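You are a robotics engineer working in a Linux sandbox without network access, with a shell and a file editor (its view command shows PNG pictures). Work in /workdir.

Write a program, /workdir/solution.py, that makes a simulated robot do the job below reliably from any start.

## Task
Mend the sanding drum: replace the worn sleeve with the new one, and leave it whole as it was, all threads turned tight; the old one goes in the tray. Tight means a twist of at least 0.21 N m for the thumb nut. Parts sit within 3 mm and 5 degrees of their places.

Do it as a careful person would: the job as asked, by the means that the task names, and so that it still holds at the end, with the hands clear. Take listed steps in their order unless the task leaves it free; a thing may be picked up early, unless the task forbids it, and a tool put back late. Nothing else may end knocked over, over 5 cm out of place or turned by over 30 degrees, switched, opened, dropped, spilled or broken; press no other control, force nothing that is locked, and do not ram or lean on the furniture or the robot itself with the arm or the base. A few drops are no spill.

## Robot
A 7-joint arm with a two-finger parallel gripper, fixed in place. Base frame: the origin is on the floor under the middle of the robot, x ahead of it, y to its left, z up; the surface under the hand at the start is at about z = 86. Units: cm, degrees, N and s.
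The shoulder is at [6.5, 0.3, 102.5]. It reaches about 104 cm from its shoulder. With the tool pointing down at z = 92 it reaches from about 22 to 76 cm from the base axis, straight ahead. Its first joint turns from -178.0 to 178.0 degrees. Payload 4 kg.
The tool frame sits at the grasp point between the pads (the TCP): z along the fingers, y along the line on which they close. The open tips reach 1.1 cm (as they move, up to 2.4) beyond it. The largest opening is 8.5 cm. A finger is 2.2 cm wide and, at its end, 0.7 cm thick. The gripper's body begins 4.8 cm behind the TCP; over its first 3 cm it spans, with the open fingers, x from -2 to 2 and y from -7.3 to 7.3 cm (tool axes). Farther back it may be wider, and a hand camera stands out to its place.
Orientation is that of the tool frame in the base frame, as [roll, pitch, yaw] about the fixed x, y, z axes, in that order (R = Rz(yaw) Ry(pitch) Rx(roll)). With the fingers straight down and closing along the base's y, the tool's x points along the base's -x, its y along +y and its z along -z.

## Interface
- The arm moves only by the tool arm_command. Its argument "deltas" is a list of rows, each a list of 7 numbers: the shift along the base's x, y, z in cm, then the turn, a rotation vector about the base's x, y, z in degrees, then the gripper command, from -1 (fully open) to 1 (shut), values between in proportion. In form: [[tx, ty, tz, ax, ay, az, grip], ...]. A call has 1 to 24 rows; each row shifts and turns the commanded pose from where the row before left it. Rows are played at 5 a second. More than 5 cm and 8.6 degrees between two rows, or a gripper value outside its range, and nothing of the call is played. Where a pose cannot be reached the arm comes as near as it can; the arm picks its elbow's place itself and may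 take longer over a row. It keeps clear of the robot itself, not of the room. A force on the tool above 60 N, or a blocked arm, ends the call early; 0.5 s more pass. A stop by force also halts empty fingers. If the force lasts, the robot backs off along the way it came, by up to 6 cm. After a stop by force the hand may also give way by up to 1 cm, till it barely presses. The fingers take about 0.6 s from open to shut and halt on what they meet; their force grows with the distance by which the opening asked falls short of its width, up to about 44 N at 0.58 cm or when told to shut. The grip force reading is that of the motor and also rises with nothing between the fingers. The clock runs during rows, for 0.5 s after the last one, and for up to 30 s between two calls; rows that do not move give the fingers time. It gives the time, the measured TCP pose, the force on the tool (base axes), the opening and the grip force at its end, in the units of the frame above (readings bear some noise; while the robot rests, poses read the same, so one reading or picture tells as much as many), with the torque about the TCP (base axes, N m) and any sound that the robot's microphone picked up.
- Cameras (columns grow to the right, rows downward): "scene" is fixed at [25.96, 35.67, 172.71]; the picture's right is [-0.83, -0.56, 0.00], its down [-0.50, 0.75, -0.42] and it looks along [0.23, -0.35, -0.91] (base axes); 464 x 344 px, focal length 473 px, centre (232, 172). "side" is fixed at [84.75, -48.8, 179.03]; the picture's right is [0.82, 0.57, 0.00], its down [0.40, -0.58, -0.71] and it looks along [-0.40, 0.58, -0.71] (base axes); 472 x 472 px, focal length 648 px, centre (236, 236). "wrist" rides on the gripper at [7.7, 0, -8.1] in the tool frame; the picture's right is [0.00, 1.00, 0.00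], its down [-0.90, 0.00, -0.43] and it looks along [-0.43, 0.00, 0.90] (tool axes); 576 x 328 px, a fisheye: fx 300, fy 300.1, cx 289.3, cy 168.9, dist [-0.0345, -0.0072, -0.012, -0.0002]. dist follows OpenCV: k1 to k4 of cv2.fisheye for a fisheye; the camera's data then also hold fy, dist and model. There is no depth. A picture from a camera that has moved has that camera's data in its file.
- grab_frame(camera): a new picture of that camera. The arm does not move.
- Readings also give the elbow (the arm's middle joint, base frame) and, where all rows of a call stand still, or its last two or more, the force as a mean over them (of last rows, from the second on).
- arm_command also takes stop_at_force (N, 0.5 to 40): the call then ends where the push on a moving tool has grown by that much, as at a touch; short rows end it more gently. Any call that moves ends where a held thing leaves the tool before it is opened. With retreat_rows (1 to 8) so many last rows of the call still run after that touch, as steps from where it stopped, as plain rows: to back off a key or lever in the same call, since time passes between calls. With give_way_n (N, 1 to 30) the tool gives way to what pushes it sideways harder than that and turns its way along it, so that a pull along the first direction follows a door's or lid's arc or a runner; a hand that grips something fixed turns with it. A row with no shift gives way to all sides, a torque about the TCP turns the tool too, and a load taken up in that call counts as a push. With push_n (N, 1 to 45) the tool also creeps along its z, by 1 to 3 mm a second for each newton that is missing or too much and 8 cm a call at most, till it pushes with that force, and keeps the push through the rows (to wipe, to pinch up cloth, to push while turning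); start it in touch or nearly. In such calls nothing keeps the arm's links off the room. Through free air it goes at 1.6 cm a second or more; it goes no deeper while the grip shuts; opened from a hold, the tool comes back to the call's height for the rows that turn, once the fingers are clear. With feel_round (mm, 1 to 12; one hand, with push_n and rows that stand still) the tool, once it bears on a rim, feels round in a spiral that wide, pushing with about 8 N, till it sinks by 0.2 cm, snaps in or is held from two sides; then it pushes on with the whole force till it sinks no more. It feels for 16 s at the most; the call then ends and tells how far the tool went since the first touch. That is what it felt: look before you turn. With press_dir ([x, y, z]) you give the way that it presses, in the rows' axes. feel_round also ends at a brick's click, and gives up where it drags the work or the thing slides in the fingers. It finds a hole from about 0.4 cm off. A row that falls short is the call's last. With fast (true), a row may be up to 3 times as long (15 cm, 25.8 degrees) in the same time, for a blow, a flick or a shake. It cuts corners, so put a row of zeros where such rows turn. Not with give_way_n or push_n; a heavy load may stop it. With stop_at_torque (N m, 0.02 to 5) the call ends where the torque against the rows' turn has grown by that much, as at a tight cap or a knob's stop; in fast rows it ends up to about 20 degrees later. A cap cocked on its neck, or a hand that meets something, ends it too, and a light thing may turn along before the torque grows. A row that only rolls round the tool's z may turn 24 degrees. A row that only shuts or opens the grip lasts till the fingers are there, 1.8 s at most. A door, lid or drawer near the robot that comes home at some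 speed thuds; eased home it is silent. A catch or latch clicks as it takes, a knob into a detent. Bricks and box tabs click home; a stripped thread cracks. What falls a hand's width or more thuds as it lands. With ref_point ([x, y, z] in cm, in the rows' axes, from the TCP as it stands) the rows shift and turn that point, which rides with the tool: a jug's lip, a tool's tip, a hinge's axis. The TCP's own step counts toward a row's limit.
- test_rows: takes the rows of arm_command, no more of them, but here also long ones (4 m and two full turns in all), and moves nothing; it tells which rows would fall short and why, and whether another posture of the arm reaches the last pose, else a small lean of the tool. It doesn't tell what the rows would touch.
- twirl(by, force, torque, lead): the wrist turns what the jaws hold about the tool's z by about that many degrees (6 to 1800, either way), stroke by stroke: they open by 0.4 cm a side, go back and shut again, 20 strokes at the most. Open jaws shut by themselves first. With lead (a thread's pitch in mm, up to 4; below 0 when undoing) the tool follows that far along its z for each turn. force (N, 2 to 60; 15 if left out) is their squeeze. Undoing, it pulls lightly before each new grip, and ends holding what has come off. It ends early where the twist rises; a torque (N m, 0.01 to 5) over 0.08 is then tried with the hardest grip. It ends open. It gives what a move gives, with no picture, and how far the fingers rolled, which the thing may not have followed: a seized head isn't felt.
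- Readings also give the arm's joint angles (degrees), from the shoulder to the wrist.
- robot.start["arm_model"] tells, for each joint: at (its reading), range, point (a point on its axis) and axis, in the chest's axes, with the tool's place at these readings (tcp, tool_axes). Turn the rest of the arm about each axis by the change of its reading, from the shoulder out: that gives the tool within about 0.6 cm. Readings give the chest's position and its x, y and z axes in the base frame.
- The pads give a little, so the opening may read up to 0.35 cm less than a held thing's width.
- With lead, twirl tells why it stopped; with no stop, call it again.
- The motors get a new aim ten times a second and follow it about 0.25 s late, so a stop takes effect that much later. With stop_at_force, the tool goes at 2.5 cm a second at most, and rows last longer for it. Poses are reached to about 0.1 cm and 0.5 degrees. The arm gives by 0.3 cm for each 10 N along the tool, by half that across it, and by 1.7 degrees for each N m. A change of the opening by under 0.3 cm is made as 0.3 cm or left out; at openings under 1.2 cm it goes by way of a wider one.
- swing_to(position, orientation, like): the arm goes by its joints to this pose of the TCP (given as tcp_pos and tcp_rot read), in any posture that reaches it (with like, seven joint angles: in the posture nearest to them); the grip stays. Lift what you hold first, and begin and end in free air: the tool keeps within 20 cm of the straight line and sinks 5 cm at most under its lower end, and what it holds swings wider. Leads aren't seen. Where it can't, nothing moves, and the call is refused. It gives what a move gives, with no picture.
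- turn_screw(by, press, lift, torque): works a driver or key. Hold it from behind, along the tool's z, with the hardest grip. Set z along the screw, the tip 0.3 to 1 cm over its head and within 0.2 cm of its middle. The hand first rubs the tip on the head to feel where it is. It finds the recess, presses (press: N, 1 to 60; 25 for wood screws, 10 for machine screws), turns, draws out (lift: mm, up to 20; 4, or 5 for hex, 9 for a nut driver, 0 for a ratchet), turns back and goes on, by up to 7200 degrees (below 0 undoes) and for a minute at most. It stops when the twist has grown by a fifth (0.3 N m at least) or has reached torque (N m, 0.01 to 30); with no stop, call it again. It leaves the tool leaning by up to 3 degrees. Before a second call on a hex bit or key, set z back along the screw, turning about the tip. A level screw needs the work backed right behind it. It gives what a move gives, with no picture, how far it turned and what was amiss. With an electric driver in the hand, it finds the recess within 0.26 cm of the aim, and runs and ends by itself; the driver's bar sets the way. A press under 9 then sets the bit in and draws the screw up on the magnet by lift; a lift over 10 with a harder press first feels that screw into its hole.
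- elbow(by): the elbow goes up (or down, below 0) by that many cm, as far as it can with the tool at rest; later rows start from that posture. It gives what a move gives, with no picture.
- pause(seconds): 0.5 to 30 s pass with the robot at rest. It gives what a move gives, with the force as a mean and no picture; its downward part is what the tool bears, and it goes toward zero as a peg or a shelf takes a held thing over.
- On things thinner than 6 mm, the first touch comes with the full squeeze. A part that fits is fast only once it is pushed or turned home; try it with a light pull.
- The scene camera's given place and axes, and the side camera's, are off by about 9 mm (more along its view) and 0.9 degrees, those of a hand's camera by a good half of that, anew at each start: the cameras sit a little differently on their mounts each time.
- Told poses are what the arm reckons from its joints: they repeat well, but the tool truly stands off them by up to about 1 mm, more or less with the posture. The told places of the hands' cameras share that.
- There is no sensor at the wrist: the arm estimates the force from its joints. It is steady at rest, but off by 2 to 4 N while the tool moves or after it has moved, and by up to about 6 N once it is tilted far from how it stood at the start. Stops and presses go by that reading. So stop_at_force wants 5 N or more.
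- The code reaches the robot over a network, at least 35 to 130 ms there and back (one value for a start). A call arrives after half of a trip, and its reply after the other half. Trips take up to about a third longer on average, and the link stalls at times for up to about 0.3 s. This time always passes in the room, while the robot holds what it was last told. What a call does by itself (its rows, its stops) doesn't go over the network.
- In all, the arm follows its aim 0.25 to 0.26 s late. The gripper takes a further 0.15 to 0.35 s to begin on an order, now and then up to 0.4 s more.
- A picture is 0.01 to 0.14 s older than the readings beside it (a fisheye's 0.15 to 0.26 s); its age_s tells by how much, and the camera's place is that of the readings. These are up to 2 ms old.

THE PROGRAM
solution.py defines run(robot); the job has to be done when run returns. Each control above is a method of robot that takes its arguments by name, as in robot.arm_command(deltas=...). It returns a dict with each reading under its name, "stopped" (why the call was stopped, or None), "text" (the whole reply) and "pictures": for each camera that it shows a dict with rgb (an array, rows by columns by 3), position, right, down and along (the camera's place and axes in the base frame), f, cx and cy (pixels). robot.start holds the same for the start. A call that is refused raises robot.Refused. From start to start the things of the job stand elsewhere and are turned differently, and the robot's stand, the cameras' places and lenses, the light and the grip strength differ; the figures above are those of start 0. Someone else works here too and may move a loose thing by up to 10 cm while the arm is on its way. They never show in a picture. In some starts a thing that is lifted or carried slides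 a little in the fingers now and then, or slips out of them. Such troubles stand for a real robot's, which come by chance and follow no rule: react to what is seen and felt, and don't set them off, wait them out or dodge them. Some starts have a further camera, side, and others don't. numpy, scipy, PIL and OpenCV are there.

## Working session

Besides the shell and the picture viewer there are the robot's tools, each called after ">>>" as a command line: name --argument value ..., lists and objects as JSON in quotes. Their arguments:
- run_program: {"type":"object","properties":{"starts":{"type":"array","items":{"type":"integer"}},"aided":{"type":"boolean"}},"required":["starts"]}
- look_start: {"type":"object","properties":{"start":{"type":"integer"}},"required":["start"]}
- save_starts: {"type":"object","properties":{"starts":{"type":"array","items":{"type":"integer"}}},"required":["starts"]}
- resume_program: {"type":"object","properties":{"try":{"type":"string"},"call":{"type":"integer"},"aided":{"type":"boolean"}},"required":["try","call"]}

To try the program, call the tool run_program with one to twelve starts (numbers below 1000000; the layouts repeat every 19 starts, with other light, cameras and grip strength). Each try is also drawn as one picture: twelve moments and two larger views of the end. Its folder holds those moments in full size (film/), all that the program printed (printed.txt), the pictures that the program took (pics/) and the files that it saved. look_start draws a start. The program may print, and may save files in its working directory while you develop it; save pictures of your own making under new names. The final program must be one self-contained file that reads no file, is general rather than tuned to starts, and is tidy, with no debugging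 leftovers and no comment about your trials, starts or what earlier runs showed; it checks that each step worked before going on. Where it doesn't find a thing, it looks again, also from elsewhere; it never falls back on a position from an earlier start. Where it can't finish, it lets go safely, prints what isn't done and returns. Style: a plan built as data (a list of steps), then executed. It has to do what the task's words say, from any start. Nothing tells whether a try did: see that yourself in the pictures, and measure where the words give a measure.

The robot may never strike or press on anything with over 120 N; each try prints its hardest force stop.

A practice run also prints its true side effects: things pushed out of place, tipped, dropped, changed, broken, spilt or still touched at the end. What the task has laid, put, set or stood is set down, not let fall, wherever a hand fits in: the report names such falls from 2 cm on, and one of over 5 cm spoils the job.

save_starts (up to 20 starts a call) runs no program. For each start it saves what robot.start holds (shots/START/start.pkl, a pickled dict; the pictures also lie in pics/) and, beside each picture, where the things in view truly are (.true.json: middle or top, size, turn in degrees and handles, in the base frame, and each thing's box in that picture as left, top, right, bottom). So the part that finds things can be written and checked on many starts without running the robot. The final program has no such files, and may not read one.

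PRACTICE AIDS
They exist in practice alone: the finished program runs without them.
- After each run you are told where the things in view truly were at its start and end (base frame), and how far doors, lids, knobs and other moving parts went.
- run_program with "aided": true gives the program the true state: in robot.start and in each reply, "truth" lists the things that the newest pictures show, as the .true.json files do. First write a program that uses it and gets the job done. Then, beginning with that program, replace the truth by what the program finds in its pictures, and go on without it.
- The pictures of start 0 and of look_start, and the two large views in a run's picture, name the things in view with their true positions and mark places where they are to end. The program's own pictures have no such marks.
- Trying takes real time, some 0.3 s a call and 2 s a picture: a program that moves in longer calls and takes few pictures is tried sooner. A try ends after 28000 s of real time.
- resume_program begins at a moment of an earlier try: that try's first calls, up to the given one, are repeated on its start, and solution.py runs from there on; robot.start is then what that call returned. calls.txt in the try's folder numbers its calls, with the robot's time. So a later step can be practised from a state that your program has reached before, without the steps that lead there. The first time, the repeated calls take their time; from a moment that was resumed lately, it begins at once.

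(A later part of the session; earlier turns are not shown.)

```bash
cd /workdir && sed -n 1,420p src/d_job.py
```

```text
# --------------------------------------------------------------------------------------- the job

STROKE = 240                        # how far the hand turns the nut with one grip
STROKES = 15                        # more than the thread is long
LEAD = THREAD_PITCH * STROKE / 360  # how far the nut travels in a stroke
TWIST = 1.5 * TIGHT                 # the twist that is asked for, since the wrist reads it only roughly
PLAY = 1.6                          # how much wider than a part the fingers open to get round it
HEADINGS = np.arange(-150, 151, 15)
LEANS = np.arange(-35, 76, 10)


class Job:
    """What is known about the bench, and the steps that the plan is made of."""

    def __init__(self, robot):
        self.arm = Arm(robot)
        self.axis = None     # of the drum, as (x, y)
        self.relief = None
        self.tray = None
        self.poses = {}      # where each part that is not in the hand was last seen
        self.lost = set()    # parts that are no longer there
        self.fallen = set()  # parts that have to be stood on a free spot before they are used
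        self.tried = []      # where, and at which heading, the hand has worked in vain or on a fallen part
        self.held = None
        self.in_hand = None  # the held part's pose in tool axes

    # -- getting about

    def travel(self, place, heading, lean):
        """Up, across above everything, and down to `place` if that is lower."""
        arm = self.arm
        near = apart(place, arm.place) < 1.2 and abs(heading - arm.heading) < 5 and abs(lean - arm.lean) < 3
        arm.rise(place[2] if near else TRAVEL)
        above = np.array([*place[:2], max(place[2], arm.aim[0][2] if near else TRAVEL)])
        stopped = arm.glide(above, heading, lean)
        halfway = arm.shoulder + 46 * bearing(arm.azimuth(place)) + 8 * UP
        for turn_round in arm.glide, arm.swing:
            if stopped == "out of reach":
                arm.glide(halfway, arm.heading, 0)
                turn_round(halfway, heading, 0)
                stopped = arm.glide(above, heading, lean)
        if stopped:
            raise Trouble(f"the arm did not arrive ({stopped})")
        if place[2] < above[2] - 0.2 and arm.lower(place[2], force=12):
            raise Trouble("something is in the way")

    def vantage(self, xy, height=38.0):
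        """A pose from which the camera looks straight down on xy, or as near to that as the arm gets.

        A held part would hide xy, so with one the hand keeps off to the drum's side.
        """
        arm = self.arm
        ahead = arm.azimuth(xy)
        heading = ahead + (np.copysign(90, ahead - arm.azimuth(self.axis)) if self.held else 0)
        place = np.array([*xy[:2], BENCH + height - 10.6]) - (12.5 if self.held else 3.5) * bearing(heading)
        toward = 1 if apart(place, arm.shoulder) < 50 else -1
        for _ in range(50):
            if arm.reaches(place, attitude(heading, 25).apply(UP)):
                break
            place = place + toward * bearing(ahead)
        return place, heading, 25

    def overview(self, xy, height=38.0):
        self.travel(*self.vantage(xy, height))
        view = self.arm.look()
        if self.relief:
            self.relief.add(view)
        return view

    def sweep(self):
        """Places to look down on that cover the bench before the arm, from the middle outward."""
        fan = [(52, 15), (42, 15), (62, 15), (55, 40), (55, -10), (42, 45), (42, -20), (66, 35), (66, -10),
               (55, 70), (55, -45)]
        return [(self.arm.shoulder + radius * bearing(azimuth))[:2] for radius, azimuth in fan]

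    def on_drum(self, part):
        pose = self.poses.get(part)
        return bool(pose) and apart(pose.foot, self.axis) < 0.6 and pose.foot[2] > BLOCK_TOP + 0.5 and pose.tilt < 6

    def heights(self, without=None):
        """A map of how high things stand, with the known ones entered as they are."""
        heights, grid = self.relief.heights(), self.relief.grid
        loose = {part: pose for part, pose in self.poses.items() if part not in self.lost and not self.on_drum(part)}
        heights[(apart(grid, self.axis) < 7.5) & (heights > BLOCK_TOP)] = BLOCK_TOP
        for part, pose in loose.items():
            under = apart(grid, part.middle(pose)) < part.radius + 0.8
            heights[under] = np.minimum(heights[under], round(part.lowest(pose), 1))
        depth = self.tray.depth(grid)
        heights[(depth > -2.5) & (heights > BENCH)] = TRAY_RIM
        heights[self.relief.gap(heights, self.arm.shoulder)] = BENCH
        heights[depth > -0.3] = TRAY_RIM
        heights[depth > 0.7] = TRAY_FLOOR
        for part, pose in loose.items():
            if part is not without:
                middle = part.middle(pose)
                heights[apart(grid, middle) < part.radius + 0.3] = 2 * middle[2] - part.lowest(pose)
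        heights[apart(grid, self.axis) < PLATE.radius + 0.2] = DRUM_TOP + 0.4
        heights[apart(grid, self.axis) < NUT.radius + 0.2] = NUT.seat + NUT.height
        return heights

    def wary(self, heights):
        """The same map with a margin round everything, and with whatever may overhang."""
        overhung = self.relief.overhung() & ~self.relief.gap(heights, self.arm.shoulder)
        return ndimage.maximum_filter(np.where(overhung, np.maximum(heights, TRAVEL), heights), 5)

    def room(self, heights, points):
        """How high each point is above what stands under it on the bench."""
        cells = np.round((points[:, :2] - self.relief.grid[0, 0, :2]) / Relief.STEP).astype(int)
        under = heights[tuple(np.clip(cells, 0, len(heights) - 1).T)]
        return np.where(under > TRAY_FLOOR, np.clip(points[:, 2] - under, -2, 0.4), 0.4)

    def roomiest(self, part, gap, options):
        """Of options (cost, place, heading, lean, ...), the one that is best for its room round the hand.

        The fingertips may come down where the map is in doubt, since they go by touch; the rest may not.
        """
        arm = self.arm
        heights = self.heights(without=part)
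        wary = self.wary(heights)
        shape = hand_shape(gap)
        tips, camera = shape[:, 2] > -1, shape[:, 0] > 5
        best, most = None, -np.inf
        for cost, *option in options:
            place, heading, lean = option[:3]
            turn = attitude(heading, lean).as_matrix()
            if not arm.gets_down_to(place, turn[:, 2]):
                continue
            points = place + shape @ turn.T
            room, margin = self.room(heights, points), self.room(wary, points)
            if room[~tips].min() < -0.8 or np.any(room[apart(points, self.axis) < WORN.radius] < 0):
                continue
            score = (2 * room.min() + 15 * room[tips].mean() + 0.5 * margin[~camera].min() + margin[camera].mean()
                     - cost - 0.002 * abs(heading - arm.azimuth(place)) - 0.002 * abs(heading - arm.heading))
            if score > most:
                best, most = option, score
        if best is None:
            raise Trouble(f"there is no room for the hand at the {part.name}")
        return best

    def reluctance(self, xy, heading):
        """A cost for each time that the hand has already tried the same there."""
        return 3 * sum(apart(place, xy) < 2 and abs(wrapped(2 * (heading - old))) < 40 for place, old in self.tried)

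    def opening(self, part):
        """How wide the fingers open to get round the part."""
        if part in self.fallen:
            return min(np.hypot(2 * part.radius, part.height) + 1.3, OPEN)
        return part.width + PLAY

    def grips_for(self, part, pose):
        """Ways (cost, heading, lean, pose) to take the part: from above, or so that it can be turned upright."""
        ahead = self.arm.azimuth(pose.foot)
        for way in part.readings(pose):
            for heading in ahead + HEADINGS:
                for lean in (0, 8, 16, 24, 32):
                    regrip = lean > 0 and part is NUT and part not in self.fallen
                    yield 0.04 * lean + 3 * regrip + (0 if way.stands else 10), heading, lean, way
            if way.stands:
                continue
            along = wrapped(np.degrees(np.arctan2(way.axis[1], way.axis[0])) + np.array([0, 180]), ahead)
            for heading in ahead + HEADINGS if way.tilt > 160 else np.clip(along, ahead - 168, ahead + 168):
                for lean in LEANS[:-1]:
                    needed = wrapped(lean + way.pitch(heading), 20)
                    release = np.clip(needed, LEANS[0], LEANS[-1])
                    yield (lean ** 2 + release ** 2) / 5000 + 0.08 * abs(needed - release), heading, lean, way

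    def best_grip(self, part, pose):
        """The tool's place, heading and lean for taking the part, and the pose in which that grip reads it."""
        options = []
        for cost, heading, lean, way in self.grips_for(part, pose):
            place = grip_place(part, way, heading, lean)
            cost += self.reluctance(pose.foot, heading)
            options += [(cost + 2.5 * abs(shift), place + shift * bearing(heading), heading, lean, way)
                        for shift in (0, -0.6, 0.6)]
        return self.roomiest(part, self.opening(part), options)

    # -- finding things

    def find_drum(self):
        """Finds the thumb nut, then views it all round to fix both the drum's axis and the camera's mounting."""
        arm = self.arm
        arm.swing(*self.vantage(self.sweep()[0]))
        arm.fingers(OPEN)
        for xy in self.sweep():
            far = self.overview(xy)
            seen = spot(far, NUT, NUT.seat, xy, 26)
            if seen:
                above = self.overview(seen[1].foot)
                seen = spot_roughly(above, NUT, NUT.seat, seen[1].foot, 3)
            if seen and seen[0] > 0.65:
                break
        else:
            raise Trouble("the drum is not in sight")
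        guess = upright(seen[1].foot, NUT.seat).foot
        heading = arm.azimuth(guess)
        views, poses = [], []
        for turn, clear, aside in [(0, 6.5, 0), (-90, 6.5, 0), (-90, 3.8, 0), (0, 3.8, -4), (0, 3.8, 4),
                                   (90, 3.8, 0), (90, 6.5, 0), (0, 3.8, 0)]:
            arm.go(guess + (NUT.height + clear) * UP + aside * bearing(heading + 90), heading + turn)
            view = arm.look()
            seen = spot_roughly(view, NUT, NUT.seat, guess, 3)
            if seen:
                views.append(view)
                poses.append(seen[1])
        if len(views) < 6:
            raise Trouble("the thumb nut was not made out from close by")
        mount, axis, misfit = calibrate(views, poses)
        if misfit > 0.04:
            raise Trouble("the views of the thumb nut do not agree")
        arm.mount, self.axis, self.relief = mount, axis, Relief(axis)
        for view in [far, above, *views]:
            view.remount(mount)
            self.relief.add(view)
        self.poses = {part: upright(axis, part.seat) for part in (NUT, COLLAR, PLATE, WORN)}

    def by_drum(self, beyond, left):
        """A place near the drum, as the arm sees it."""
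        ahead = self.arm.azimuth(self.axis)
        return self.axis + (beyond * bearing(ahead) + left * bearing(ahead + 90))[:2]

    def survey(self):
        """Learns what stands round the drum, and finds the tray and the new sleeve."""
        near = [self.by_drum(*offset) for offset in ((0, -13), (-17, -22), (-20, 8), (0, 15))]
        for index, xy in enumerate(near + self.sweep()):
            view = self.overview(xy)
            if index < len(near) - 1:
                continue
            self.tray = spot_tray(view, xy, 26) or self.tray
            sleeve = spot(view, NEW, BENCH, xy, 28)
            if sleeve:
                self.poses[NEW] = sleeve[1]
            if self.tray and NEW in self.poses:
                return
        raise Trouble("the tray or the new sleeve is not in sight")

    def find_tray(self):
        """Ends with a view of the tray from above."""
        for xy in [self.tray.middle, *self.sweep()]:
            tray = spot_tray(self.overview(xy), xy, 24)
            if tray and apart(tray.middle, xy) > 4:
                tray = spot_tray(self.overview(tray.middle), tray.middle, 12)
            if tray:
                self.tray = tray
                return
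            self.park()
        raise Trouble("the tray is not in sight")

    def doubt(self, part, pose):
        """How much less likely it is the part, for lying where something else of its colour may be."""
        xy = part.middle(pose)
        if apart(xy, self.axis) < WORN.radius + 0.3 and xy[2] < DRUM_TOP:
            return 1.0
        if apart(xy, self.axis) < 6.5:
            return 0.0
        if self.tray.depth(xy) > -1.5:
            return 0.15 * (part is NUT)
        return 0.15 * (not self.relief.was_bare(xy, part.radius + 1)) + 0.015 * max(apart(xy, self.axis) - 22, 0)

    def sight(self, view, part, xy, reach):
        """The loose part's likeliest pose near xy, whatever it rests on and however it lies; or None."""
        floor = TRAY_FLOOR if self.tray.depth(xy) > 0 else BENCH

        def ways():
            if part not in self.fallen:
                yield rests_near(view, part, floor, xy, reach, (0,))
            yield rests_near(view, part, floor, xy, reach, part.rests)
            for ledge, radius in (BLOCK_TOP, 6.5), (DRUM_TOP + 0.4, 3):
                if part.bore < 1 and apart(xy, self.axis) < reach + radius:
                    area = (xy, reach) if reach < radius else (self.axis, radius)
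                    yield [(score, pose) for score, pose in rests_near(view, part, ledge, *area, part.rests)
                           if 2 < apart(part.middle(pose), self.axis) < radius]
            if part in self.fallen:
                if part.bore > 1 and apart(xy, self.axis) < reach + part.radius:
                    yield caught_on_spindle(view, part, self.axis)
                yield propped_near(view, part, xy, reach)

        found = []
        for way in ways():
            found += [(score - self.doubt(part, pose), pose) for score, pose in way]
            if likeliest(found, 0.72 if part in self.fallen else 0.6):
                break
        score, pose = likeliest(found, 0.42 if reach > 15 or part is NUT else 0.48) or (0, None)
        log("sight", part.name, reach, score, pose and (part.middle(pose), round(pose.tilt), round(np.degrees(np.arctan2(*pose.axis[1::-1])))))
        return pose

    def look_on_drum(self, part):
        """The part's pose if it is on the drum, at any height; else None. Ends with the hand above the drum."""
        poses = [upright(self.axis, z) for z in np.arange(part.seat - 0.3, SPINDLE_TOP + 0.1, 0.1)]
        for turn in (0, 75, -75):
            self.travel(np.array([*self.axis, TRAVEL]), self.arm.azimuth(self.axis) + turn, 0)
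            view = self.arm.look()
            scores = [likeness(view, part, pose, hollow=False) for pose in poses]
            z = fit(view, part, poses[np.argmax(scores)], [UP], reaches=(1.5, 1.5)).foot[2]
            log("on drum", part.name, max(scores), z - part.seat)
            if max(scores) > (0.58 if part.plain else 0.4):
                return upright(self.axis, part.seat if z - part.seat < (0.3 if part is NUT else 0.5) else z)
        return None

    def close_look(self, part, guess):
        """Goes above where the part would be gripped, and gives its pose if it is seen there; else None."""
        for _ in range(3):
            xy = part.middle(guess)
            self.poses[part] = guess
            self.lost.discard(part)
            try:
                place, heading, lean, _ = self.best_grip(part, upright(xy, part.lowest(guess)))
            except Trouble:
                return None
            self.travel(place + 6 * UP, heading, lean)
            view = self.arm.look()
            guess = self.sight(view, part, xy, 1.5) or self.sight(view, part, xy, 12)
            if guess is None:
                self.tried.append((xy, heading))
            if guess is None or apart(part.middle(guess), xy) < 1:
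                return guess
        return None

    def locate(self, part):
        """Looks for a part where it was last seen, then all round. Ends with the open hand above it."""
        last = self.poses[part]
        self.arm.fingers(part.width + PLAY)
        round_about = [last.foot + 11 * bearing(self.arm.azimuth(last.foot) + turn) for turn in (180, 90, -90)]

        def looks():
            if self.on_drum(part) or part in self.lost and apart(last.foot, self.axis) < 3:
                yield self.look_on_drum(part)
            elif part not in self.lost:
                yield self.close_look(part, last)
            for xy in [last.foot, *round_about, *self.sweep()]:
                self.lost.add(part)
                view = self.overview(xy, 32)
                self.tray = spot_tray(view, xy, 20) or self.tray
                guess = self.sight(view, part, xy, 22)
                yield guess and self.close_look(part, guess)
            yield self.look_on_drum(part)

        pose = next(filter(None, looks()), None)
        self.poses[part] = pose or last
        if pose is None:
            self.lost.add(part)
            self.fallen.add(part)
            raise Trouble(f"the {part.name} is not to be seen within reach")
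        self.lost.discard(part)
        if self.on_drum(part) or part.plain and pose.tilt < 1 and likeness(self.arm.view, part, pose) > 0.8:
            self.fallen.discard(part)
        elif not pose.stands:
            self.fallen.add(part)
        return pose

    # -- holding things

    def carried(self):
        """The held part's pose as it was last measured in the hand."""
        arm = self.arm
        return Pose(arm.place + arm.turn.apply(self.in_hand.foot), arm.turn.apply(self.in_hand.axis))

    def carry(self, part, pose):
        back = self.arm.turn.inv()
        self.held, self.in_hand = part, Pose(back.apply(pose.foot - self.arm.place), back.apply(pose.axis))
        self.poses.pop(part, None)

    def upright_lean(self):
        """The lean of the hand at which the held part stands upright, if leaning can bring that about."""
        arm = self.arm
        if abs(self.in_hand.axis[1]) > 0.5:
            return arm.lean
        return wrapped(arm.lean + self.carried().pitch(arm.heading), 20)

    def pinch(self, part):
        """Closes the fingers on the part; a fallen one may be met across or by its faces."""
        arm = self.arm
        fallen = part in self.fallen
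        for width in (2 * part.radius, part.height) if fallen else (part.width,):
            arm.fingers(max(width - part.squeeze, 0.5))
            if arm.grip_force > 5 and (fallen or abs(arm.gap - width) < 0.35):
                return
        arm.fingers(self.opening(part))
        raise Trouble(f"the fingers did not close on the {part.name}")

    def close_on(self, part, pose):
        """Grips the part, which the fingers stand round, and notes how it sits between them."""
        arm = self.arm
        self.pinch(part)
        sideways = arm.turn.apply([0, 1, 0])
        pose = Pose(pose.foot - ((part.middle(pose) - arm.place) @ sideways) * sideways, pose.axis)
        self.carry(part, pose if part in self.fallen else fit(arm.look(), part, pose, LEVEL))

    def check_hold(self):
        """Measures the held part anew, since it may have slid, and gives its pose."""
        arm, part, pose = self.arm, self.held, self.carried()
        if not arm.grips:
            raise Trouble(f"the {part.name} has slipped out of the fingers")
        if part in self.fallen:
            return pose
        view = arm.look()
        ahead, sideways, _ = arm.turn.as_matrix().T

        def score(candidate):
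            return edge_likeness(view, part, candidate)

        kept = fit(view, part, pose, [ahead, sideways], reaches=(2.5, 1.5))
        starts = [Pose(pose.foot - drop * UP + shift * ahead, pose.axis)
                  for drop in np.arange(-0.4, 2, 0.2) for shift in (-0.4, -0.2, 0, 0.2, 0.4)]
        fits = [fit(view, part, start, np.eye(3), [sideways]) for start in (pose, max(starts, key=score))]
        slid = max(fits, key=score)
        steady = np.linalg.norm(kept.foot - pose.foot) < 0.2 and score(kept) > score(slid) - 0.15
        found = kept if steady else slid
        log("hold", part.name, "steady" if steady else "SLID", score(kept), arm.turn.inv().apply(kept.foot - pose.foot), "free", score(slid), arm.turn.inv().apply(slid.foot - pose.foot), slid.pitch(arm.heading), "foot", found.foot)
        if score(found) > 0.3:
            self.carry(part, found)
        return self.carried()

    def held_squarely(self):
        """Whether the hold is good for working at the spindle; the nut has to turn with the wrist."""
        lean = self.upright_lean()
        if self.held in self.fallen or self.held is NUT and (abs(lean) > 4 or abs(self.in_hand.foot[0]) > 0.25):
            return False
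        return -4 <= lean < 40 and abs(self.arm.gap - self.held.width) < 0.4

    def let_go(self):
```

```bash
cd /workdir && sed -n 420,803p src/d_job.py
```

```text
    def let_go(self):
        part, pose = self.held, self.carried()
        self.arm.fingers(min(self.arm.gap + PLAY, OPEN))
        self.poses[part], self.held = pose, None

    def take_stock(self):
        """After trouble: notes a part that has left the hand as lost, and lets go of what is fast on the drum."""
        if self.held and not self.arm.grips:
            self.poses[self.held] = self.carried()
            self.lost.add(self.held)
            self.fallen.add(self.held)
            self.held = None
        elif self.arm.grips and not self.held:
            self.arm.fingers(min(self.arm.gap + PLAY, OPEN))

    # -- taking things

    def reach_round(self, part, pose):
        """Brings the open fingers down round a part that is on the drum."""
        arm = self.arm
        above = pose.foot[2] + part.height + tip_reach(part.width) + 0.5
        arm.go_exactly(np.array([*self.axis, max(above, SPINDLE_TOP + 2.8)]), arm.azimuth(self.axis), 0)
        if arm.lower(grip_place(part, pose, 0, 0)[2], pace=0.4):
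            raise Trouble(f"the fingers do not get round the {part.name}")

    def grip_nut(self, foot, turned):
        """Takes a new grip on the nut, whose foot is at this height, with the wrist turned that far."""
        arm = self.arm
        arm.fingers(NUT.width + 1.1)
        stopped = arm.roll(arm.azimuth(self.axis) + turned, grip_place(NUT, upright(self.axis, foot), 0, 0))
        if stopped:
            raise Trouble(f"the hand does not turn ({stopped})")
        self.pinch(NUT)

    def stroke(self, sense, pull=0.0, **options):
        """Turns the gripped nut, off the spindle (sense 1) or onto it (-1), following its thread."""
        arm = self.arm
        return arm.roll(arm.azimuth(self.axis) + sense * STROKE / 2, arm.aim[0] + (sense * LEAD + pull) * UP, **options)

    def comes_free(self):
        """Pulls lightly at the gripped nut, and gives whether it came along."""
        arm = self.arm
        start = arm.place
        arm.move(arm.aim[0] + 1.2 * UP, pace=0.25, stop_at_force=10)
        return arm.place[2] > start[2] + 0.4

    def unscrew(self, pose):
        arm, foot = self.arm, pose.foot[2]
        self.reach_round(NUT, pose)
        for _ in range(STROKES):
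            self.grip_nut(foot, -STROKE / 2)
            self.stroke(1, pull=0.15)
            foot = min(foot + LEAD, THREAD_START)
            if foot > THREAD_START - 0.15 and self.comes_free():
                arm.rise(arm.place[2] + 1, pace=0.5)
                gripped = upright(arm.place, arm.place[2] - NUT.tips - tip_reach(NUT.width))
                self.carry(NUT, fit(arm.look(), NUT, gripped, [UP]))
                return
        raise Trouble("the thumb nut does not come off")

    def pull_off(self, part, pose):
        """Draws a part up off the spindle, with a little turning where it drags."""
        arm = self.arm
        self.reach_round(part, pose)
        self.close_on(part, pose)
        free, heading = arm.aim[0] + (SPINDLE_TOP + 0.8 - pose.foot[2]) * UP, arm.heading
        for turn in (0, 12, -12, 12, -12, 12):
            stopped = arm.move(free, heading + turn, pace=0.4, stop_at_force=20)
            if not stopped or not arm.grips:
                return
        arm.lower(grip_place(part, pose, 0, 0)[2], force=10)
        self.let_go()
        raise Trouble(f"the {part.name} did not come off the spindle")

    def pick_up(self, part, pose):
        arm = self.arm
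        place, heading, lean, pose = self.best_grip(part, pose)
        log("grip", place, heading, lean, pose.tilt)
        arm.fingers(self.opening(part))
        self.travel(place + 6 * UP, heading, lean)
        self.tried.append((pose.foot, heading))
        if arm.lower(place[2], pace=0.4):
            if arm.place[2] > place[2] + 0.6 or part not in self.fallen:
                raise Trouble(f"the fingers do not get round the {part.name}")
            arm.go(arm.aim[0] + 0.15 * UP)
        if part not in self.fallen:
            seen = spot(arm.look(), part, pose.foot[2], pose.foot, 1.0)
            if not seen or apart(seen[1].foot, pose.foot) > 0.4:
                raise Trouble(f"the {part.name} is no longer where it was")
            pose = seen[1]
        self.close_on(part, pose)
        arm.rise(arm.place[2] + 1.5, pace=0.7)
        self.relief.bare = self.relief.bare | (apart(self.relief.grid, part.middle(pose)) < part.radius + 2)
        if part not in self.fallen:
            self.tried.pop()

    def fetch(self, part):
        """Gets the part into the hand, from wherever it is."""
        if self.held is None:
            pose = self.locate(part)
            if not self.on_drum(part):
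                self.pick_up(part, pose)
            elif part is NUT:
                self.unscrew(pose)
            else:
                self.pull_off(part, pose)
        self.check_hold()

    def take(self, part):
        """Gets the part squarely into the hand; till it is, it is stood on a free spot and taken anew."""
        for _ in range(6):
            self.fetch(part)
            if self.held_squarely():
                return
            self.set_down(self.free_spots(part))
        raise Trouble(f"the {part.name} does not come to lie squarely in the hand")

    # -- putting things down

    def free_spots(self, part):
        """Bare stretches of bench with room for the part, as (cost, place); those just seen bare come first."""
        arm, grid, heights = self.arm, self.relief.grid, self.heights()
        to_drum, to_arm = apart(grid, self.axis), apart(grid, arm.shoulder)
        off_bench = self.relief.off_bench()
        empty = (heights <= BENCH) & ~off_bench
        clear, once_clear = (ndimage.distance_transform_edt(e) * Relief.STEP for e in (empty & self.relief.bare, empty))
        bulky = ndimage.binary_opening(self.wary(heights) > BENCH + 8, np.ones((18, 18)))
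        to_brink = ndimage.distance_transform_edt(~(bulky | off_bench)) * Relief.STEP
        under_arm = np.array([*arm.shoulder[:2], BENCH])
        plumb = max(r for r in range(30, 90) if arm.gets_down_to(under_arm + r * bearing(0), -UP))
        awkward = (0.12 * abs(to_drum - 12) + 0.25 * np.maximum(abs(to_arm - 48) - 8, 0) + 4 * (to_arm > plumb)
                   - 0.3 * np.minimum(to_brink, 10))

        def costs(radius):
            sure, unsure = (np.where((room > radius + 1) & (to_drum > 9), -np.minimum(room - radius, 4.5), np.inf)
                            for room in (clear, once_clear))
            return awkward + np.minimum(sure, unsure + 8)

        def cheapest(cost):
            return grid[np.unravel_index(cost.argmin(), cost.shape)]

        if part is not PLATE and self.on_drum(PLATE) and self.on_drum(WORN):
            clear = np.minimum(clear, apart(grid, cheapest(costs(PLATE.radius))) - PLATE.radius)
        cost, spots = costs(part.radius), []
        while np.isfinite(cost.min()) and len(spots) < 40:
            spots.append((cost.min(), cheapest(cost)))
            cost[apart(grid, spots[-1][1]) < 2.5] = np.inf
        return spots

    def standing_place(self, spot, heading, lean):
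        """The TCP's place when the held part, or else the hand, touches the floor at `spot`; and the part's gap."""
        turn = attitude(heading, lean)
        pose = Pose(turn.apply(self.in_hand.foot), turn.apply(self.in_hand.axis))
        shape = hand_shape(self.arm.gap)
        hand = np.min(turn.apply(shape)[:, 2] - 0.5 * (shape[:, 2] < 0))
        part = self.held.lowest(pose)
        return spot - [*self.held.middle(pose)[:2], min(part, hand)], max(part - hand, 0)

    def set_down(self, spots):
        """Stands the held part on the best of these spots, by touch, as upright as the hand can lean."""
        arm, part = self.arm, self.held
        needed = self.upright_lean()
        leans = [needed] if -4 <= needed < 40 else sorted(LEANS, key=lambda lean: abs(lean - needed))[:3]
        options = []
        for lean in leans:
            offset, gap = self.standing_place(np.zeros(3), 0, lean)
            for cost, spot in spots if gap < 1.5 else []:
                for heading in arm.azimuth(spot) + HEADINGS:
                    place = spot + Rotation.from_euler("z", heading, degrees=True).apply(offset)
                    extra = 0.3 * abs(lean - needed) + gap + self.reluctance(spot, heading)
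                    options.append((cost + extra, place, heading, lean, spot))
        place, heading, lean, spot = self.roomiest(part, arm.gap + PLAY, options)
        log("spot", spot, heading, lean, needed)
        self.tried.append((spot, heading))
        self.travel(place + 3.5 * UP, heading, lean)
        self.check_hold()
        if len(leans) == 1:
            lean = np.clip(self.upright_lean(), lean - 10, lean + 10)
        place, _ = self.standing_place(spot, heading, lean)
        doubt = 2.0 if part in self.fallen else 0.7
        arm.go(np.array([*place[:2], max(arm.aim[0][2], place[2] + doubt)]), heading, lean, pace=1.0)
        if not arm.lower(place[2] - doubt - 0.5, force=6, pace=0.25) or arm.place[2] > place[2] + doubt:
            raise Trouble(f"the {part.name} did not come to rest")
        self.let_go()
        self.tried.pop()
        self.fallen.discard(part)
        self.poses[part] = upright(part.middle(self.poses[part]), spot[2])
        arm.rise(arm.place[2] + 6, pace=1.0)

    def set_aside(self, part):
        if self.held is None:
            self.overview(self.by_drum(-11, 0))
        self.fetch(part)
        self.set_down(self.free_spots(part))
        self.locate(part)

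    def in_tray(self, part):
        self.find_tray()
        if self.on_drum(part):
            return False
        seen = spot(self.arm.view, part, TRAY_FLOOR, self.tray.middle, 4, part.rests)
        log("in tray", seen and seen[0])
        if seen and self.tray.depth(part.middle(seen[1])) > part.radius - 0.5:
            self.poses[part] = seen[1]
            self.lost.discard(part)
            self.fallen.discard(part)
            return True
        return False

    def retrieve(self, part):
        """Takes the part if it can be had; one that has fallen into the tray and can't be had may stay there."""
        for _ in range(3):
            self.find_tray()
            with suppress(Trouble):
                self.take(part)
                return
            self.take_stock()

    def put_in_tray(self, part):
        if self.held or part in self.fallen:
            self.retrieve(part)
        if self.held or not self.in_tray(part):
            self.take(part)
            self.set_down([(0, np.array([*self.tray.middle, TRAY_FLOOR]))])
            if not self.in_tray(part):
                raise Trouble(f"the {part.name} is not in the tray")

    # -- putting it together

    def hold_over_spindle(self, heading, z):
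        """Holds the part upright over the spindle with its foot at z."""
        arm = self.arm
        lean = self.upright_lean()
        if abs(lean - arm.lean) < 2:
            lean = arm.lean
        arm.go_exactly(np.array([*self.axis, z]) - attitude(heading, lean).apply(self.in_hand.foot), heading, lean)

    def thread_on(self, part, heading):
        """Lowers the held part onto the spindle till it bears."""
        arm = self.arm
        mouth = DRUM_TOP if part.bore > 1 else SPINDLE_TOP
        self.travel(np.array([*self.axis, TRAVEL]), heading, arm.lean)
        self.check_hold()
        for feel in (False, False, True, True):
            for _ in range(3):
                if not self.held_squarely():
                    raise Trouble(f"the {part.name} has turned in the fingers")
                self.hold_over_spindle(heading, mouth + 0.7)
                pose = self.check_hold()
                if apart(pose.foot, self.axis) < 0.09 and abs(pose.pitch(heading)) < 2.5:
                    break
            hang = self.carried().foot[2] - arm.place[2]
            arm.lower(part.seat - 0.5 - hang, force=7, pace=0.25)
            log("threaded", part.name, arm.place[2] + hang)
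            if feel and arm.place[2] + hang > mouth - 0.18:
                arm.play([[0] * 6] * 3, push_n=8, feel_round=3, press_dir=[0, 0, -1])
                arm.lower(part.seat - 0.5 - hang, force=7, pace=0.25)
                log("felt", arm.place[2] + hang)
            if arm.place[2] + hang < mouth - (0.18 if part is NUT else 0.8):
                return
            pose = self.check_hold()
            ray = unit(pose.foot - arm.view.eye)
            self.carry(part, Pose(pose.foot + ray * (mouth - pose.foot[2]) / ray[2], pose.axis))
            log("borne", self.carried().foot)
            arm.rise(arm.place[2] + 0.8, pace=0.5)
        raise Trouble(f"the {part.name} does not go onto the spindle")

    def put_on(self, part):
        arm = self.arm
        self.take(part)
        self.thread_on(part, arm.azimuth(self.axis))
        if self.carried().foot[2] > part.seat + 0.2:
            arm.lower(arm.place[2] + part.seat - 0.5 - self.carried().foot[2], force=18, pace=0.2)
        self.let_go()
        pose = self.look_on_drum(part)
        if pose is None or pose.foot[2] > part.seat:
            raise Trouble(f"the {part.name} is not seated")
        self.poses[part] = pose

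    def start_nut(self):
        """Sets the nut on the spindle and gives it its first turn."""
        self.take(NUT)
        self.thread_on(NUT, self.arm.azimuth(self.axis) + STROKE / 2)
        self.stroke(-1, push_n=6)
        if self.comes_free():
            raise Trouble("the thread of the thumb nut has not caught")
        self.let_go()
        self.poses[NUT] = upright(self.axis, THREAD_START - LEAD)

    def run_down(self, foot):
        """Spins the nut down its thread till the twist rises or it must have come home."""
        for _ in range(STROKES):
            self.grip_nut(max(foot, NUT.seat), STROKE / 2)
            foot -= LEAD
            if self.stroke(-1, stop_at_torque=TWIST) or foot < NUT.seat - 4 * LEAD:
                break
        self.arm.fingers(NUT.width + PLAY)

    def resists(self):
        """Turns the seated nut slowly with a new grip, and gives whether the twist rose as it should."""
        arm = self.arm
        self.grip_nut(NUT.seat, 30)
        stopped = arm.roll(arm.azimuth(self.axis) - 30, step=3, stop_at_torque=TWIST)
        arm.fingers(NUT.width + PLAY)
        return "torque" in (stopped or "")

    def tighten(self):
        """Turns the nut till it is seen on its seat and twice running is felt to be tight."""
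        for _ in range(4):
            pose = self.look_on_drum(NUT)
            if pose is None:
                self.start_nut()
                continue
            self.poses[NUT] = pose
            self.reach_round(NUT, pose)
            if pose.foot[2] == NUT.seat and self.resists() and self.resists():
                return
            self.run_down(pose.foot[2])
        raise Trouble("the thumb nut is not screwed home")

    # -- ending

    def stand_clear(self):
        self.overview(self.axis)

    def put_down_here(self):
        if self.held:
            self.arm.lower(BENCH, force=6)
            self.let_go()

    def park(self):
        if self.held:
            self.set_down(self.free_spots(self.held))

    def lift_hand(self):
        self.arm.rise(TRAVEL)


# The plan: what each step is to bring about, the method that does it, and the part it is done to.
PLAN = [
    ("find the drum", Job.find_drum),
    ("find the tray and the new sleeve", Job.survey),
    ("take off the thumb nut", Job.set_aside, NUT),
    ("take off the blue collar", Job.set_aside, COLLAR),
    ("take off the pressure plate", Job.set_aside, PLATE),
    ("put the worn sleeve in the tray", Job.put_in_tray, WORN),
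    ("put on the new sleeve", Job.put_on, NEW),
    ("put back the pressure plate", Job.put_on, PLATE),
    ("put back the blue collar", Job.put_on, COLLAR),
    ("start the thumb nut on its thread", Job.start_nut),
    ("turn the thumb nut tight", Job.tighten),
    ("see that the worn sleeve is still in the tray", Job.put_in_tray, WORN),
    ("stand clear", Job.stand_clear),
]
# What is done instead of the rest of the plan when a step cannot be finished.
RETREAT = [
    ("set down what is held", Job.park),
    ("let go where it is borne", Job.put_down_here),
    ("lift the hand clear", Job.lift_hand),
]
ATTEMPTS = 8


def attempt(job, robot, aim, step, *parts):
    """Tries a step till it works; gives whether it did."""
    for _ in range(ATTEMPTS):
        try:
            job.take_stock()
            step(job, *parts)
            return True
        except (Trouble, robot.Refused) as trouble:
            print(f"{aim}: {trouble}")
    return False


def run(robot):
    job = Job(robot)
    for index, step in enumerate(PLAN):
        if not attempt(job, robot, *step):
            for last_step in RETREAT:
                attempt(job, robot, *last_step)
            print("Not done: " + "; ".join(aim for aim, *_ in PLAN[index:]))
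            return
    print("The drum is mended.")
```

```bash
cd /workdir && cat build.sh && cat dev/slip.py && cat dev/lg.sh dev/sg.sh dev/ev.sh && ls runs | tail -15 && ls runs/034_start66 && cat runs/034_start66/printed.txt | head -40
```

```text
#!/bin/bash
cd /workdir
if [ "$1" = final ]; then cat src/[a-d]_*.py | grep -v '^\s*log(' > solution.py
else cat src/[a-d]_*.py dev/hooks.py $1 > solution.py; fi
python3 -c "import ast;ast.parse(open('solution.py').read())"

LIMIT = 2600
_play = Arm.play
_state = dict(rng=None, job=None, n=0, armed=None)
_init = Job.__init__
def _jinit(self, robot):
    _init(self, robot); _state["job"] = self
    _state["rng"] = np.random.default_rng(int(abs(np.sum(robot.start["tcp_pos"])) * 100 + robot.start["pictures"]["wrist"]["rgb"][::7, ::7].sum()) + SEED)
Job.__init__ = _jinit
def _slip_play(self, rows, **options):
    job, rng = _state["job"], _state["rng"]
    rows = np.array(rows, float)
    long = np.linalg.norm(rows[:, :3].sum(0)) > 5
    if job and job.held and long and job.held not in job.fallen and _state["n"] < DROPS and job.held.name in WHICH and rng.random() < CHANCE:
        moving = int((np.abs(rows).sum(1) > 0).sum()); k = int(rng.integers(1, moving + 1))
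        end = self.aim[0] + rows[:k, :3].sum(0)
        if end[2] > BENCH + 7 and (apart(end, job.axis) > 1.5 or end[2] > TRAVEL - 1):
            _state["n"] += 1
            head = rows[:k].copy(); tilt = rng.uniform(2, 8) * bearing(rng.uniform(0, 360))
            stopped = _play(self, np.vstack([head, [[0, 0, 0, *tilt]]]), **options)
            if stopped: return stopped
            gap = self.asked_gap; self.asked_gap = self.gap + 0.8
            drift = rows[k - 1, :3] * [0.5, 0.5, 0]
            _play(self, [[*drift, 0, 0, 0]] * 3); self.fingers(gap)
            log("DROP", job.held.name, self.place - [*job.axis, BENCH])
            return "the held thing left the tool"
    return _play(self, rows, **options)
Arm.play = _slip_play
SEED, DROPS, CHANCE = 5, 3, 0.16
WHICH = [p.name for p in (NUT, COLLAR, PLATE, WORN, NEW)]
def print(*a): log("PRINT", *a)
#!/bin/bash
# lg.sh run from to [width]
d=/workdir/runs/$1; [ -d $d ] || d=$(ls -d /workdir/runs/$1* | head -1)
awk -v a=$2 -v b=$3 '{ if (match($0,/^  #[0-9]+/)) n=substr($0,4,RLENGTH-3)+0; if (n>=a && n<=b) print }' $d/log.txt | sed -e "s/'stop_at_force'/saf/; s/'force': 30, //; s/, 'lead': -\?1.25//; s/arm_c //; s/stopped in row/row/" | cut -c1-${4:-200}
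#!/bin/bash
# sights/grips between calls: sg.sh run from to key
dev/lg.sh $1 $2 $3 400 | awk -v k=$4 '/ pic /{ t=""; if (match($0,k" \\[[^]]*\\] [0-9]+( y-?[0-9]+)?")) t=substr($0,RSTART+4,RLENGTH-4); p=$1" "t } /^sight/{ if ($0 !~ / 0 None/) print p" | "$0; else nn++ } /^(grip|spot|PRINT|DROP|in tray)/{print}' | sed 's/array(//; s/  */ /g; s/sight [a-z]* [a-z]* //; s/\[ /[/g' | cut -c1-${5:-130}
#!/bin/bash
for d in /workdir/runs/$1_start${2:-*}; do echo "=== ${d##*/}"; awk '{ if (match($0,/^  #[0-9]+/)) n=substr($0,4,RLENGTH-3)+0; if ($0 ~ /^(DROP|RESULT|PRINT)/) print n": "$0 }' $d/log.txt | sed 's/; the commanded pose is now the measured one//; s/PRINT //; s/: the arm did not arrive (/: (/' | grep -v ": (the held thing left the tool)" | cut -c1-130 | uniq -f1 -c | sed 's/^ *1 //; s/^ *//' | head -${3:-16}; done
032_start122
032_start123
033_start118
034_start60
034_start61
034_start62
034_start63
034_start64
034_start65
034_start66
034_start67
034_start68
034_start69
034_start70
034_start71
calls.txt
film
film.png
log.txt
pics
printed.txt
solution.py
```

```bash
cd /workdir && cat dev/lib.py && grep -n -i "collar" runs/034_start66/log.txt | head -40
```

```text
import sys,pickle,glob,time,json,re,os
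exec(open('/workdir/src/a_parts.py').read()+open('/workdir/src/b_vision.py').read()+open('/workdir/src/c_arm.py').read()+open('/workdir/src/d_job.py').read())
np.set_printoptions(suppress=True,precision=2,linewidth=160)
import functools
def rundir(run):
    d=f'/workdir/runs/{run}'
    return d if os.path.isdir(d) else glob.glob(d+'*')[0]
@functools.lru_cache(None)
def readings(run):
    out={}; last=None
    for l in open(rundir(run)+'/log.txt'):
        m=re.match(r'  #(\d+) .* t [\d.]+ (\[.*?\]) (\[.*?\]) F .* gap (\S+) (\S+)',l)
        if m: last=(np.array(eval(m[2])),Rotation.from_euler('xyz',eval(m[3]),degrees=True),float(m[4]),float(m[5]))
        m=re.match(r'  #(\d+) pic',l)
        if m: out[int(m[1])]=last
    return out
@functools.lru_cache(None)
def picmap(run):
    d=rundir(run)
    g=[int(l.split()[0]) for l in open(d+'/calls.txt') if 'grab_frame' in l]
    f=sorted(glob.glob(d+'/pics/*_wrist.png'),key=lambda p:int(os.path.basename(p).split('_')[0]))[1:]
    return dict(zip(g[len(g)-len(f):],f))
def mount_of(run):
    d=rundir(run)
    for l in open(d+'/log.txt'):
        if l.startswith('mount'):
            a,b=re.findall(r'\[.*?\]',l); return np.array(eval(a)),np.array(eval(b))
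    return np.zeros(6),None
def P(run,n,mount=None):
    f=picmap(run)[n]; c=json.load(open(f[:-3]+'json')); c['rgb']=cv2.imread(f)[:,:,::-1].copy()
    place,turn,gap,_=readings(run)[n]; shape=hand_shape(gap)
    fingers=[place+turn.apply(shape[(shape[:,2]>-6)&(side*shape[:,1]>0)]) for side in (-1,1)]
    return View(c,mount_of(run)[0] if mount is None else mount,fingers)
def L(f,m=np.zeros(6)):
    d=pickle.load(open(f,'rb')); v=View(d['cam'],m); v.truth={t['name']:t for t in d['truth']}; return v
def draw(v,items=(),sc=2,box=None,label=''):
    im=cv2.resize(v.picture['rgb'][:,:,::-1],None,fx=sc,fy=sc,interpolation=cv2.INTER_CUBIC)
    for part,pose in items:
        for p in v.project(outline(part,pose,v.eye)[0]):
            cv2.circle(im,(int((p[0]+.5)*sc),int((p[1]+.5)*sc)),1,(0,255,0),-1)
    if box: im=im[int(box[2]*sc):int(box[3]*sc),int(box[0]*sc):int(box[1]*sc)].copy()
    cv2.putText(im,str(label),(4,14),0,0.5,(0,255,255),1)
    return im
def sheet(ims,cols):
    ims=list(ims)
    while len(ims)%cols: ims.append(ims[0]*0)
    cv2.imwrite('/workdir/dev/t.png',np.vstack([np.hstack(ims[i:i+cols]) for i in range(0,len(ims),cols)]))
def truths(run):
    d=rundir(run); out={}
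    for l in open(d+'/log.txt'):
        m=re.match(r'  #(\d+) pic (.*)',l)
        if m: out[int(m[1])]={k:(np.array(eval(c)),int(t)) for k,c,t in re.findall(r'(\w+) (\[.*?\]) (\d+)',m[2])}
    return out
KEY={'thu':NUT,'blu':COLLAR,'pre':PLATE,'wor':WORN,'new':NEW}
def log(*a): print(*a)
class _R: pass
def rebuild(run,upto):
    """Job with relief, tray and poses as at that call (poses from truth)."""
    r=_R(); r.start=pickle.load(open(glob.glob('/workdir/shots/1/start.pkl')[0],'rb'))
    job=Job(r); job.arm.mount,job.axis=mount_of(run); job.relief=Relief(job.axis); T=truths(run)
    for n in picmap(run):
        if n<=upto:
            v=P(run,n)
            if n<24 or abs(v.axes[2,2])>0.995 and v.eye[2]>112:
                job.relief.add(v)
                if n>18 and job.tray is None: job.tray=spot_tray(v,v.eye[:2],26)
            for k,(c,t) in T.get(n,{}).items(): job.poses[KEY[k]]=upright(c,c[2]-KEY[k].height/2)
    return job
def hmap(job,h,c,reach=22,sc=5,marks=()):
    g=job.relief.grid; i,j=np.round((np.array(c[:2])-g[0,0,:2])/0.5).astype(int); n=int(reach*2)
    im=cv2.applyColorMap(np.clip((h-BENCH)*15,0,255).astype(np.uint8),cv2.COLORMAP_TURBO)
    im[(h<=BENCH)&job.relief.bare]=(90,90,90)
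    for m in marks:
        a,b=np.round((np.array(m[:2])-g[0,0,:2])/0.5).astype(int); im[a,b]=255
    return cv2.resize(im[i-n:i+n,j-n:j+n][::-1,::-1],None,fx=sc,fy=sc,interpolation=cv2.INTER_NEAREST)

@functools.lru_cache(None)
def truths3(run):
    out={}
    for l in open(rundir(run)+'/log.txt'):
        m=re.match(r'  #(\d+) pic (.*)',l)
        if m: out[int(m[1])]={k:(np.array(eval(c)),int(t),float(y or 0)) for k,c,t,y in re.findall(r'(\w+) (\[.*?\]) (\d+)(?: y(-?\d+))?',m[2])}
    return out

def PF(run,n,mount=np.zeros(6),gap=4.0):
    """View of a final-build run (no log): the hand's pose is taken from the camera's."""
    f=picmap(run)[n]; c=json.load(open(f[:-3]+'json')); c['rgb']=cv2.imread(f)[:,:,::-1].copy()
    cam=np.column_stack([c[k] for k in ('right','down','along')]); rel=np.array([[0,1,0],[-.9,0,-.43],[-.43,0,.9]]).T
    turn=Rotation.from_matrix(cam@np.linalg.inv(rel)); place=np.array(c['position'])-turn.apply([7.7,0,-8.1]); shape=hand_shape(gap)
    v=View(c,mount,[place+turn.apply(shape[(shape[:,2]>-6)&(side*shape[:,1]>0)]) for side in (-1,1)]); v.tcp=place
    return v
def rebuildF(run,upto,axis):
    r=_R(); r.start=pickle.load(open('/workdir/shots/1/start.pkl','rb')); job=Job(r)
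    ns=list(picmap(run))[2:10]; views=[PF(run,n,gap=8.5) for n in ns]
    poses=[spot_roughly(v,NUT,NUT.seat,np.array([*axis,0]),3)[1] for v in views]
    m,job.axis,_=calibrate(views,poses); job.arm.mount=m; job.relief=Relief(job.axis)
    for n in picmap(run):
        if n<=upto:
            v=PF(run,n,m,8.5 if n<33 else 4)
            if n<=ns[-1] or abs(v.axes[2,2])>0.995 and v.eye[2]>112:
                job.relief.add(v)
                if n>ns[-1]: job.tray=spot_tray(v,v.eye[:2],26) or job.tray
    return job
114:> set_aside blue collar wall 20936
118:> locate blue collar wall 20948
122:on drum blue collar 0.82 -0.08
123:> pull_off blue collar  wall 20955
132:hold blue collar steady 0.68 [-0.03  0.05 -0.  ] free 0.7 [-0.13  0.05  0.11] 1.17 foot [52.29  3.19 99.25]
139:DROP blue collar [-2.8  11.99 19.25]
140:PRINT take off the blue collar: the arm did not arrive (the held thing left the tool)
141:> set_aside blue collar wall 20985
144:> locate blue collar wall 20990
148:sight blue collar 22 0.94 (array([50.79, 12.72, 86.95]), 0, 0)
152:sight blue collar 1.5 0.82 (array([50.7 , 12.66, 86.95]), 0, 0)
153:> pick_up blue collar  wall 21004
162:hold blue collar steady 0.72 [-0.01  0.01 -0.  ] free 0.74 [-0.07  0.01  0.08] 0.11 foot [50.67 12.52 87.72]
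168:DROP blue collar [-2.18  9.33 19.1 ]
169:PRINT take off the blue collar: the arm did not arrive (the held thing left the tool)
170:> set_aside blue collar wall 21029
173:> locate blue collar wall 21032
177:sight blue collar 22 0.91 (array([43.46, 11.77, 86.95]), 0, 0)
181:sight blue collar 1.5 0.92 (array([43.39, 11.73, 86.95]), 0, 0)
182:> pick_up blue collar  wall 21048
193:hold blue collar SLID 0.0 [ 0.    0.02 -0.  ] free 0.44 [ 0.38  0.07 -0.09] -1.75 foot [43.42 12.15 87.65]
201:hold blue collar steady 0.72 [0.01 0.06 0.  ] free 0.74 [-0.13  0.07  0.14] 1.54 foot [47.37 24.1  89.59]
205:PRINT take off the blue collar: the blue collar did not come to rest
206:> set_aside blue collar wall 21117
208:hold blue collar steady 0.73 [ 0.08 -0.02  0.  ] free 0.78 [-0.11 -0.    0.21] 1.52 foot [47.31 24.19 88.38]
212:PRINT take off the blue collar: the arm did not arrive (stopped in row 2: the held thing left the tool; the commanded pose is now the measured one)
213:> set_aside blue collar wall 21124
215:hold blue collar steady 0.72 [-0.07  0.01 -0.  ] free 0.76 [-0.25  0.02  0.19] 1.76 foot [47.33 24.08 91.62]
223:hold blue collar steady 0.69 [-0.  0.  0.] free 0.7 [-0.1   0.    0.11] 0.41 foot [48.8  30.12 89.59]
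227:PRINT take off the blue collar: the blue collar did not come to rest
228:> set_aside blue collar wall 21165
230:hold blue collar steady 0.67 [ 0.01 -0.02 -0.  ] free 0.73 [-0.15 -0.02  0.17] 1.37 foot [48.9  30.12 88.33]
234:PRINT take off the blue collar: the arm did not arrive (stopped in row 3: the held thing left the tool; the commanded pose is now the measured one)
235:> set_aside blue collar wall 21173
237:hold blue collar steady 0.71 [-0.01  0.01  0.  ] free 0.74 [-0.13  0.01  0.13] 1.15 foot [48.74 30.14 91.92]
244:DROP blue collar [-4.26 24.05 19.25]
245:PRINT take off the blue collar: the arm did not arrive (the held thing left the tool)
246:> set_aside blue collar wall 21188
249:> locate blue collar wall 21194
253:sight blue collar 22 0.87 (array([46.15, 24.63, 86.95]), 0, 0)
```

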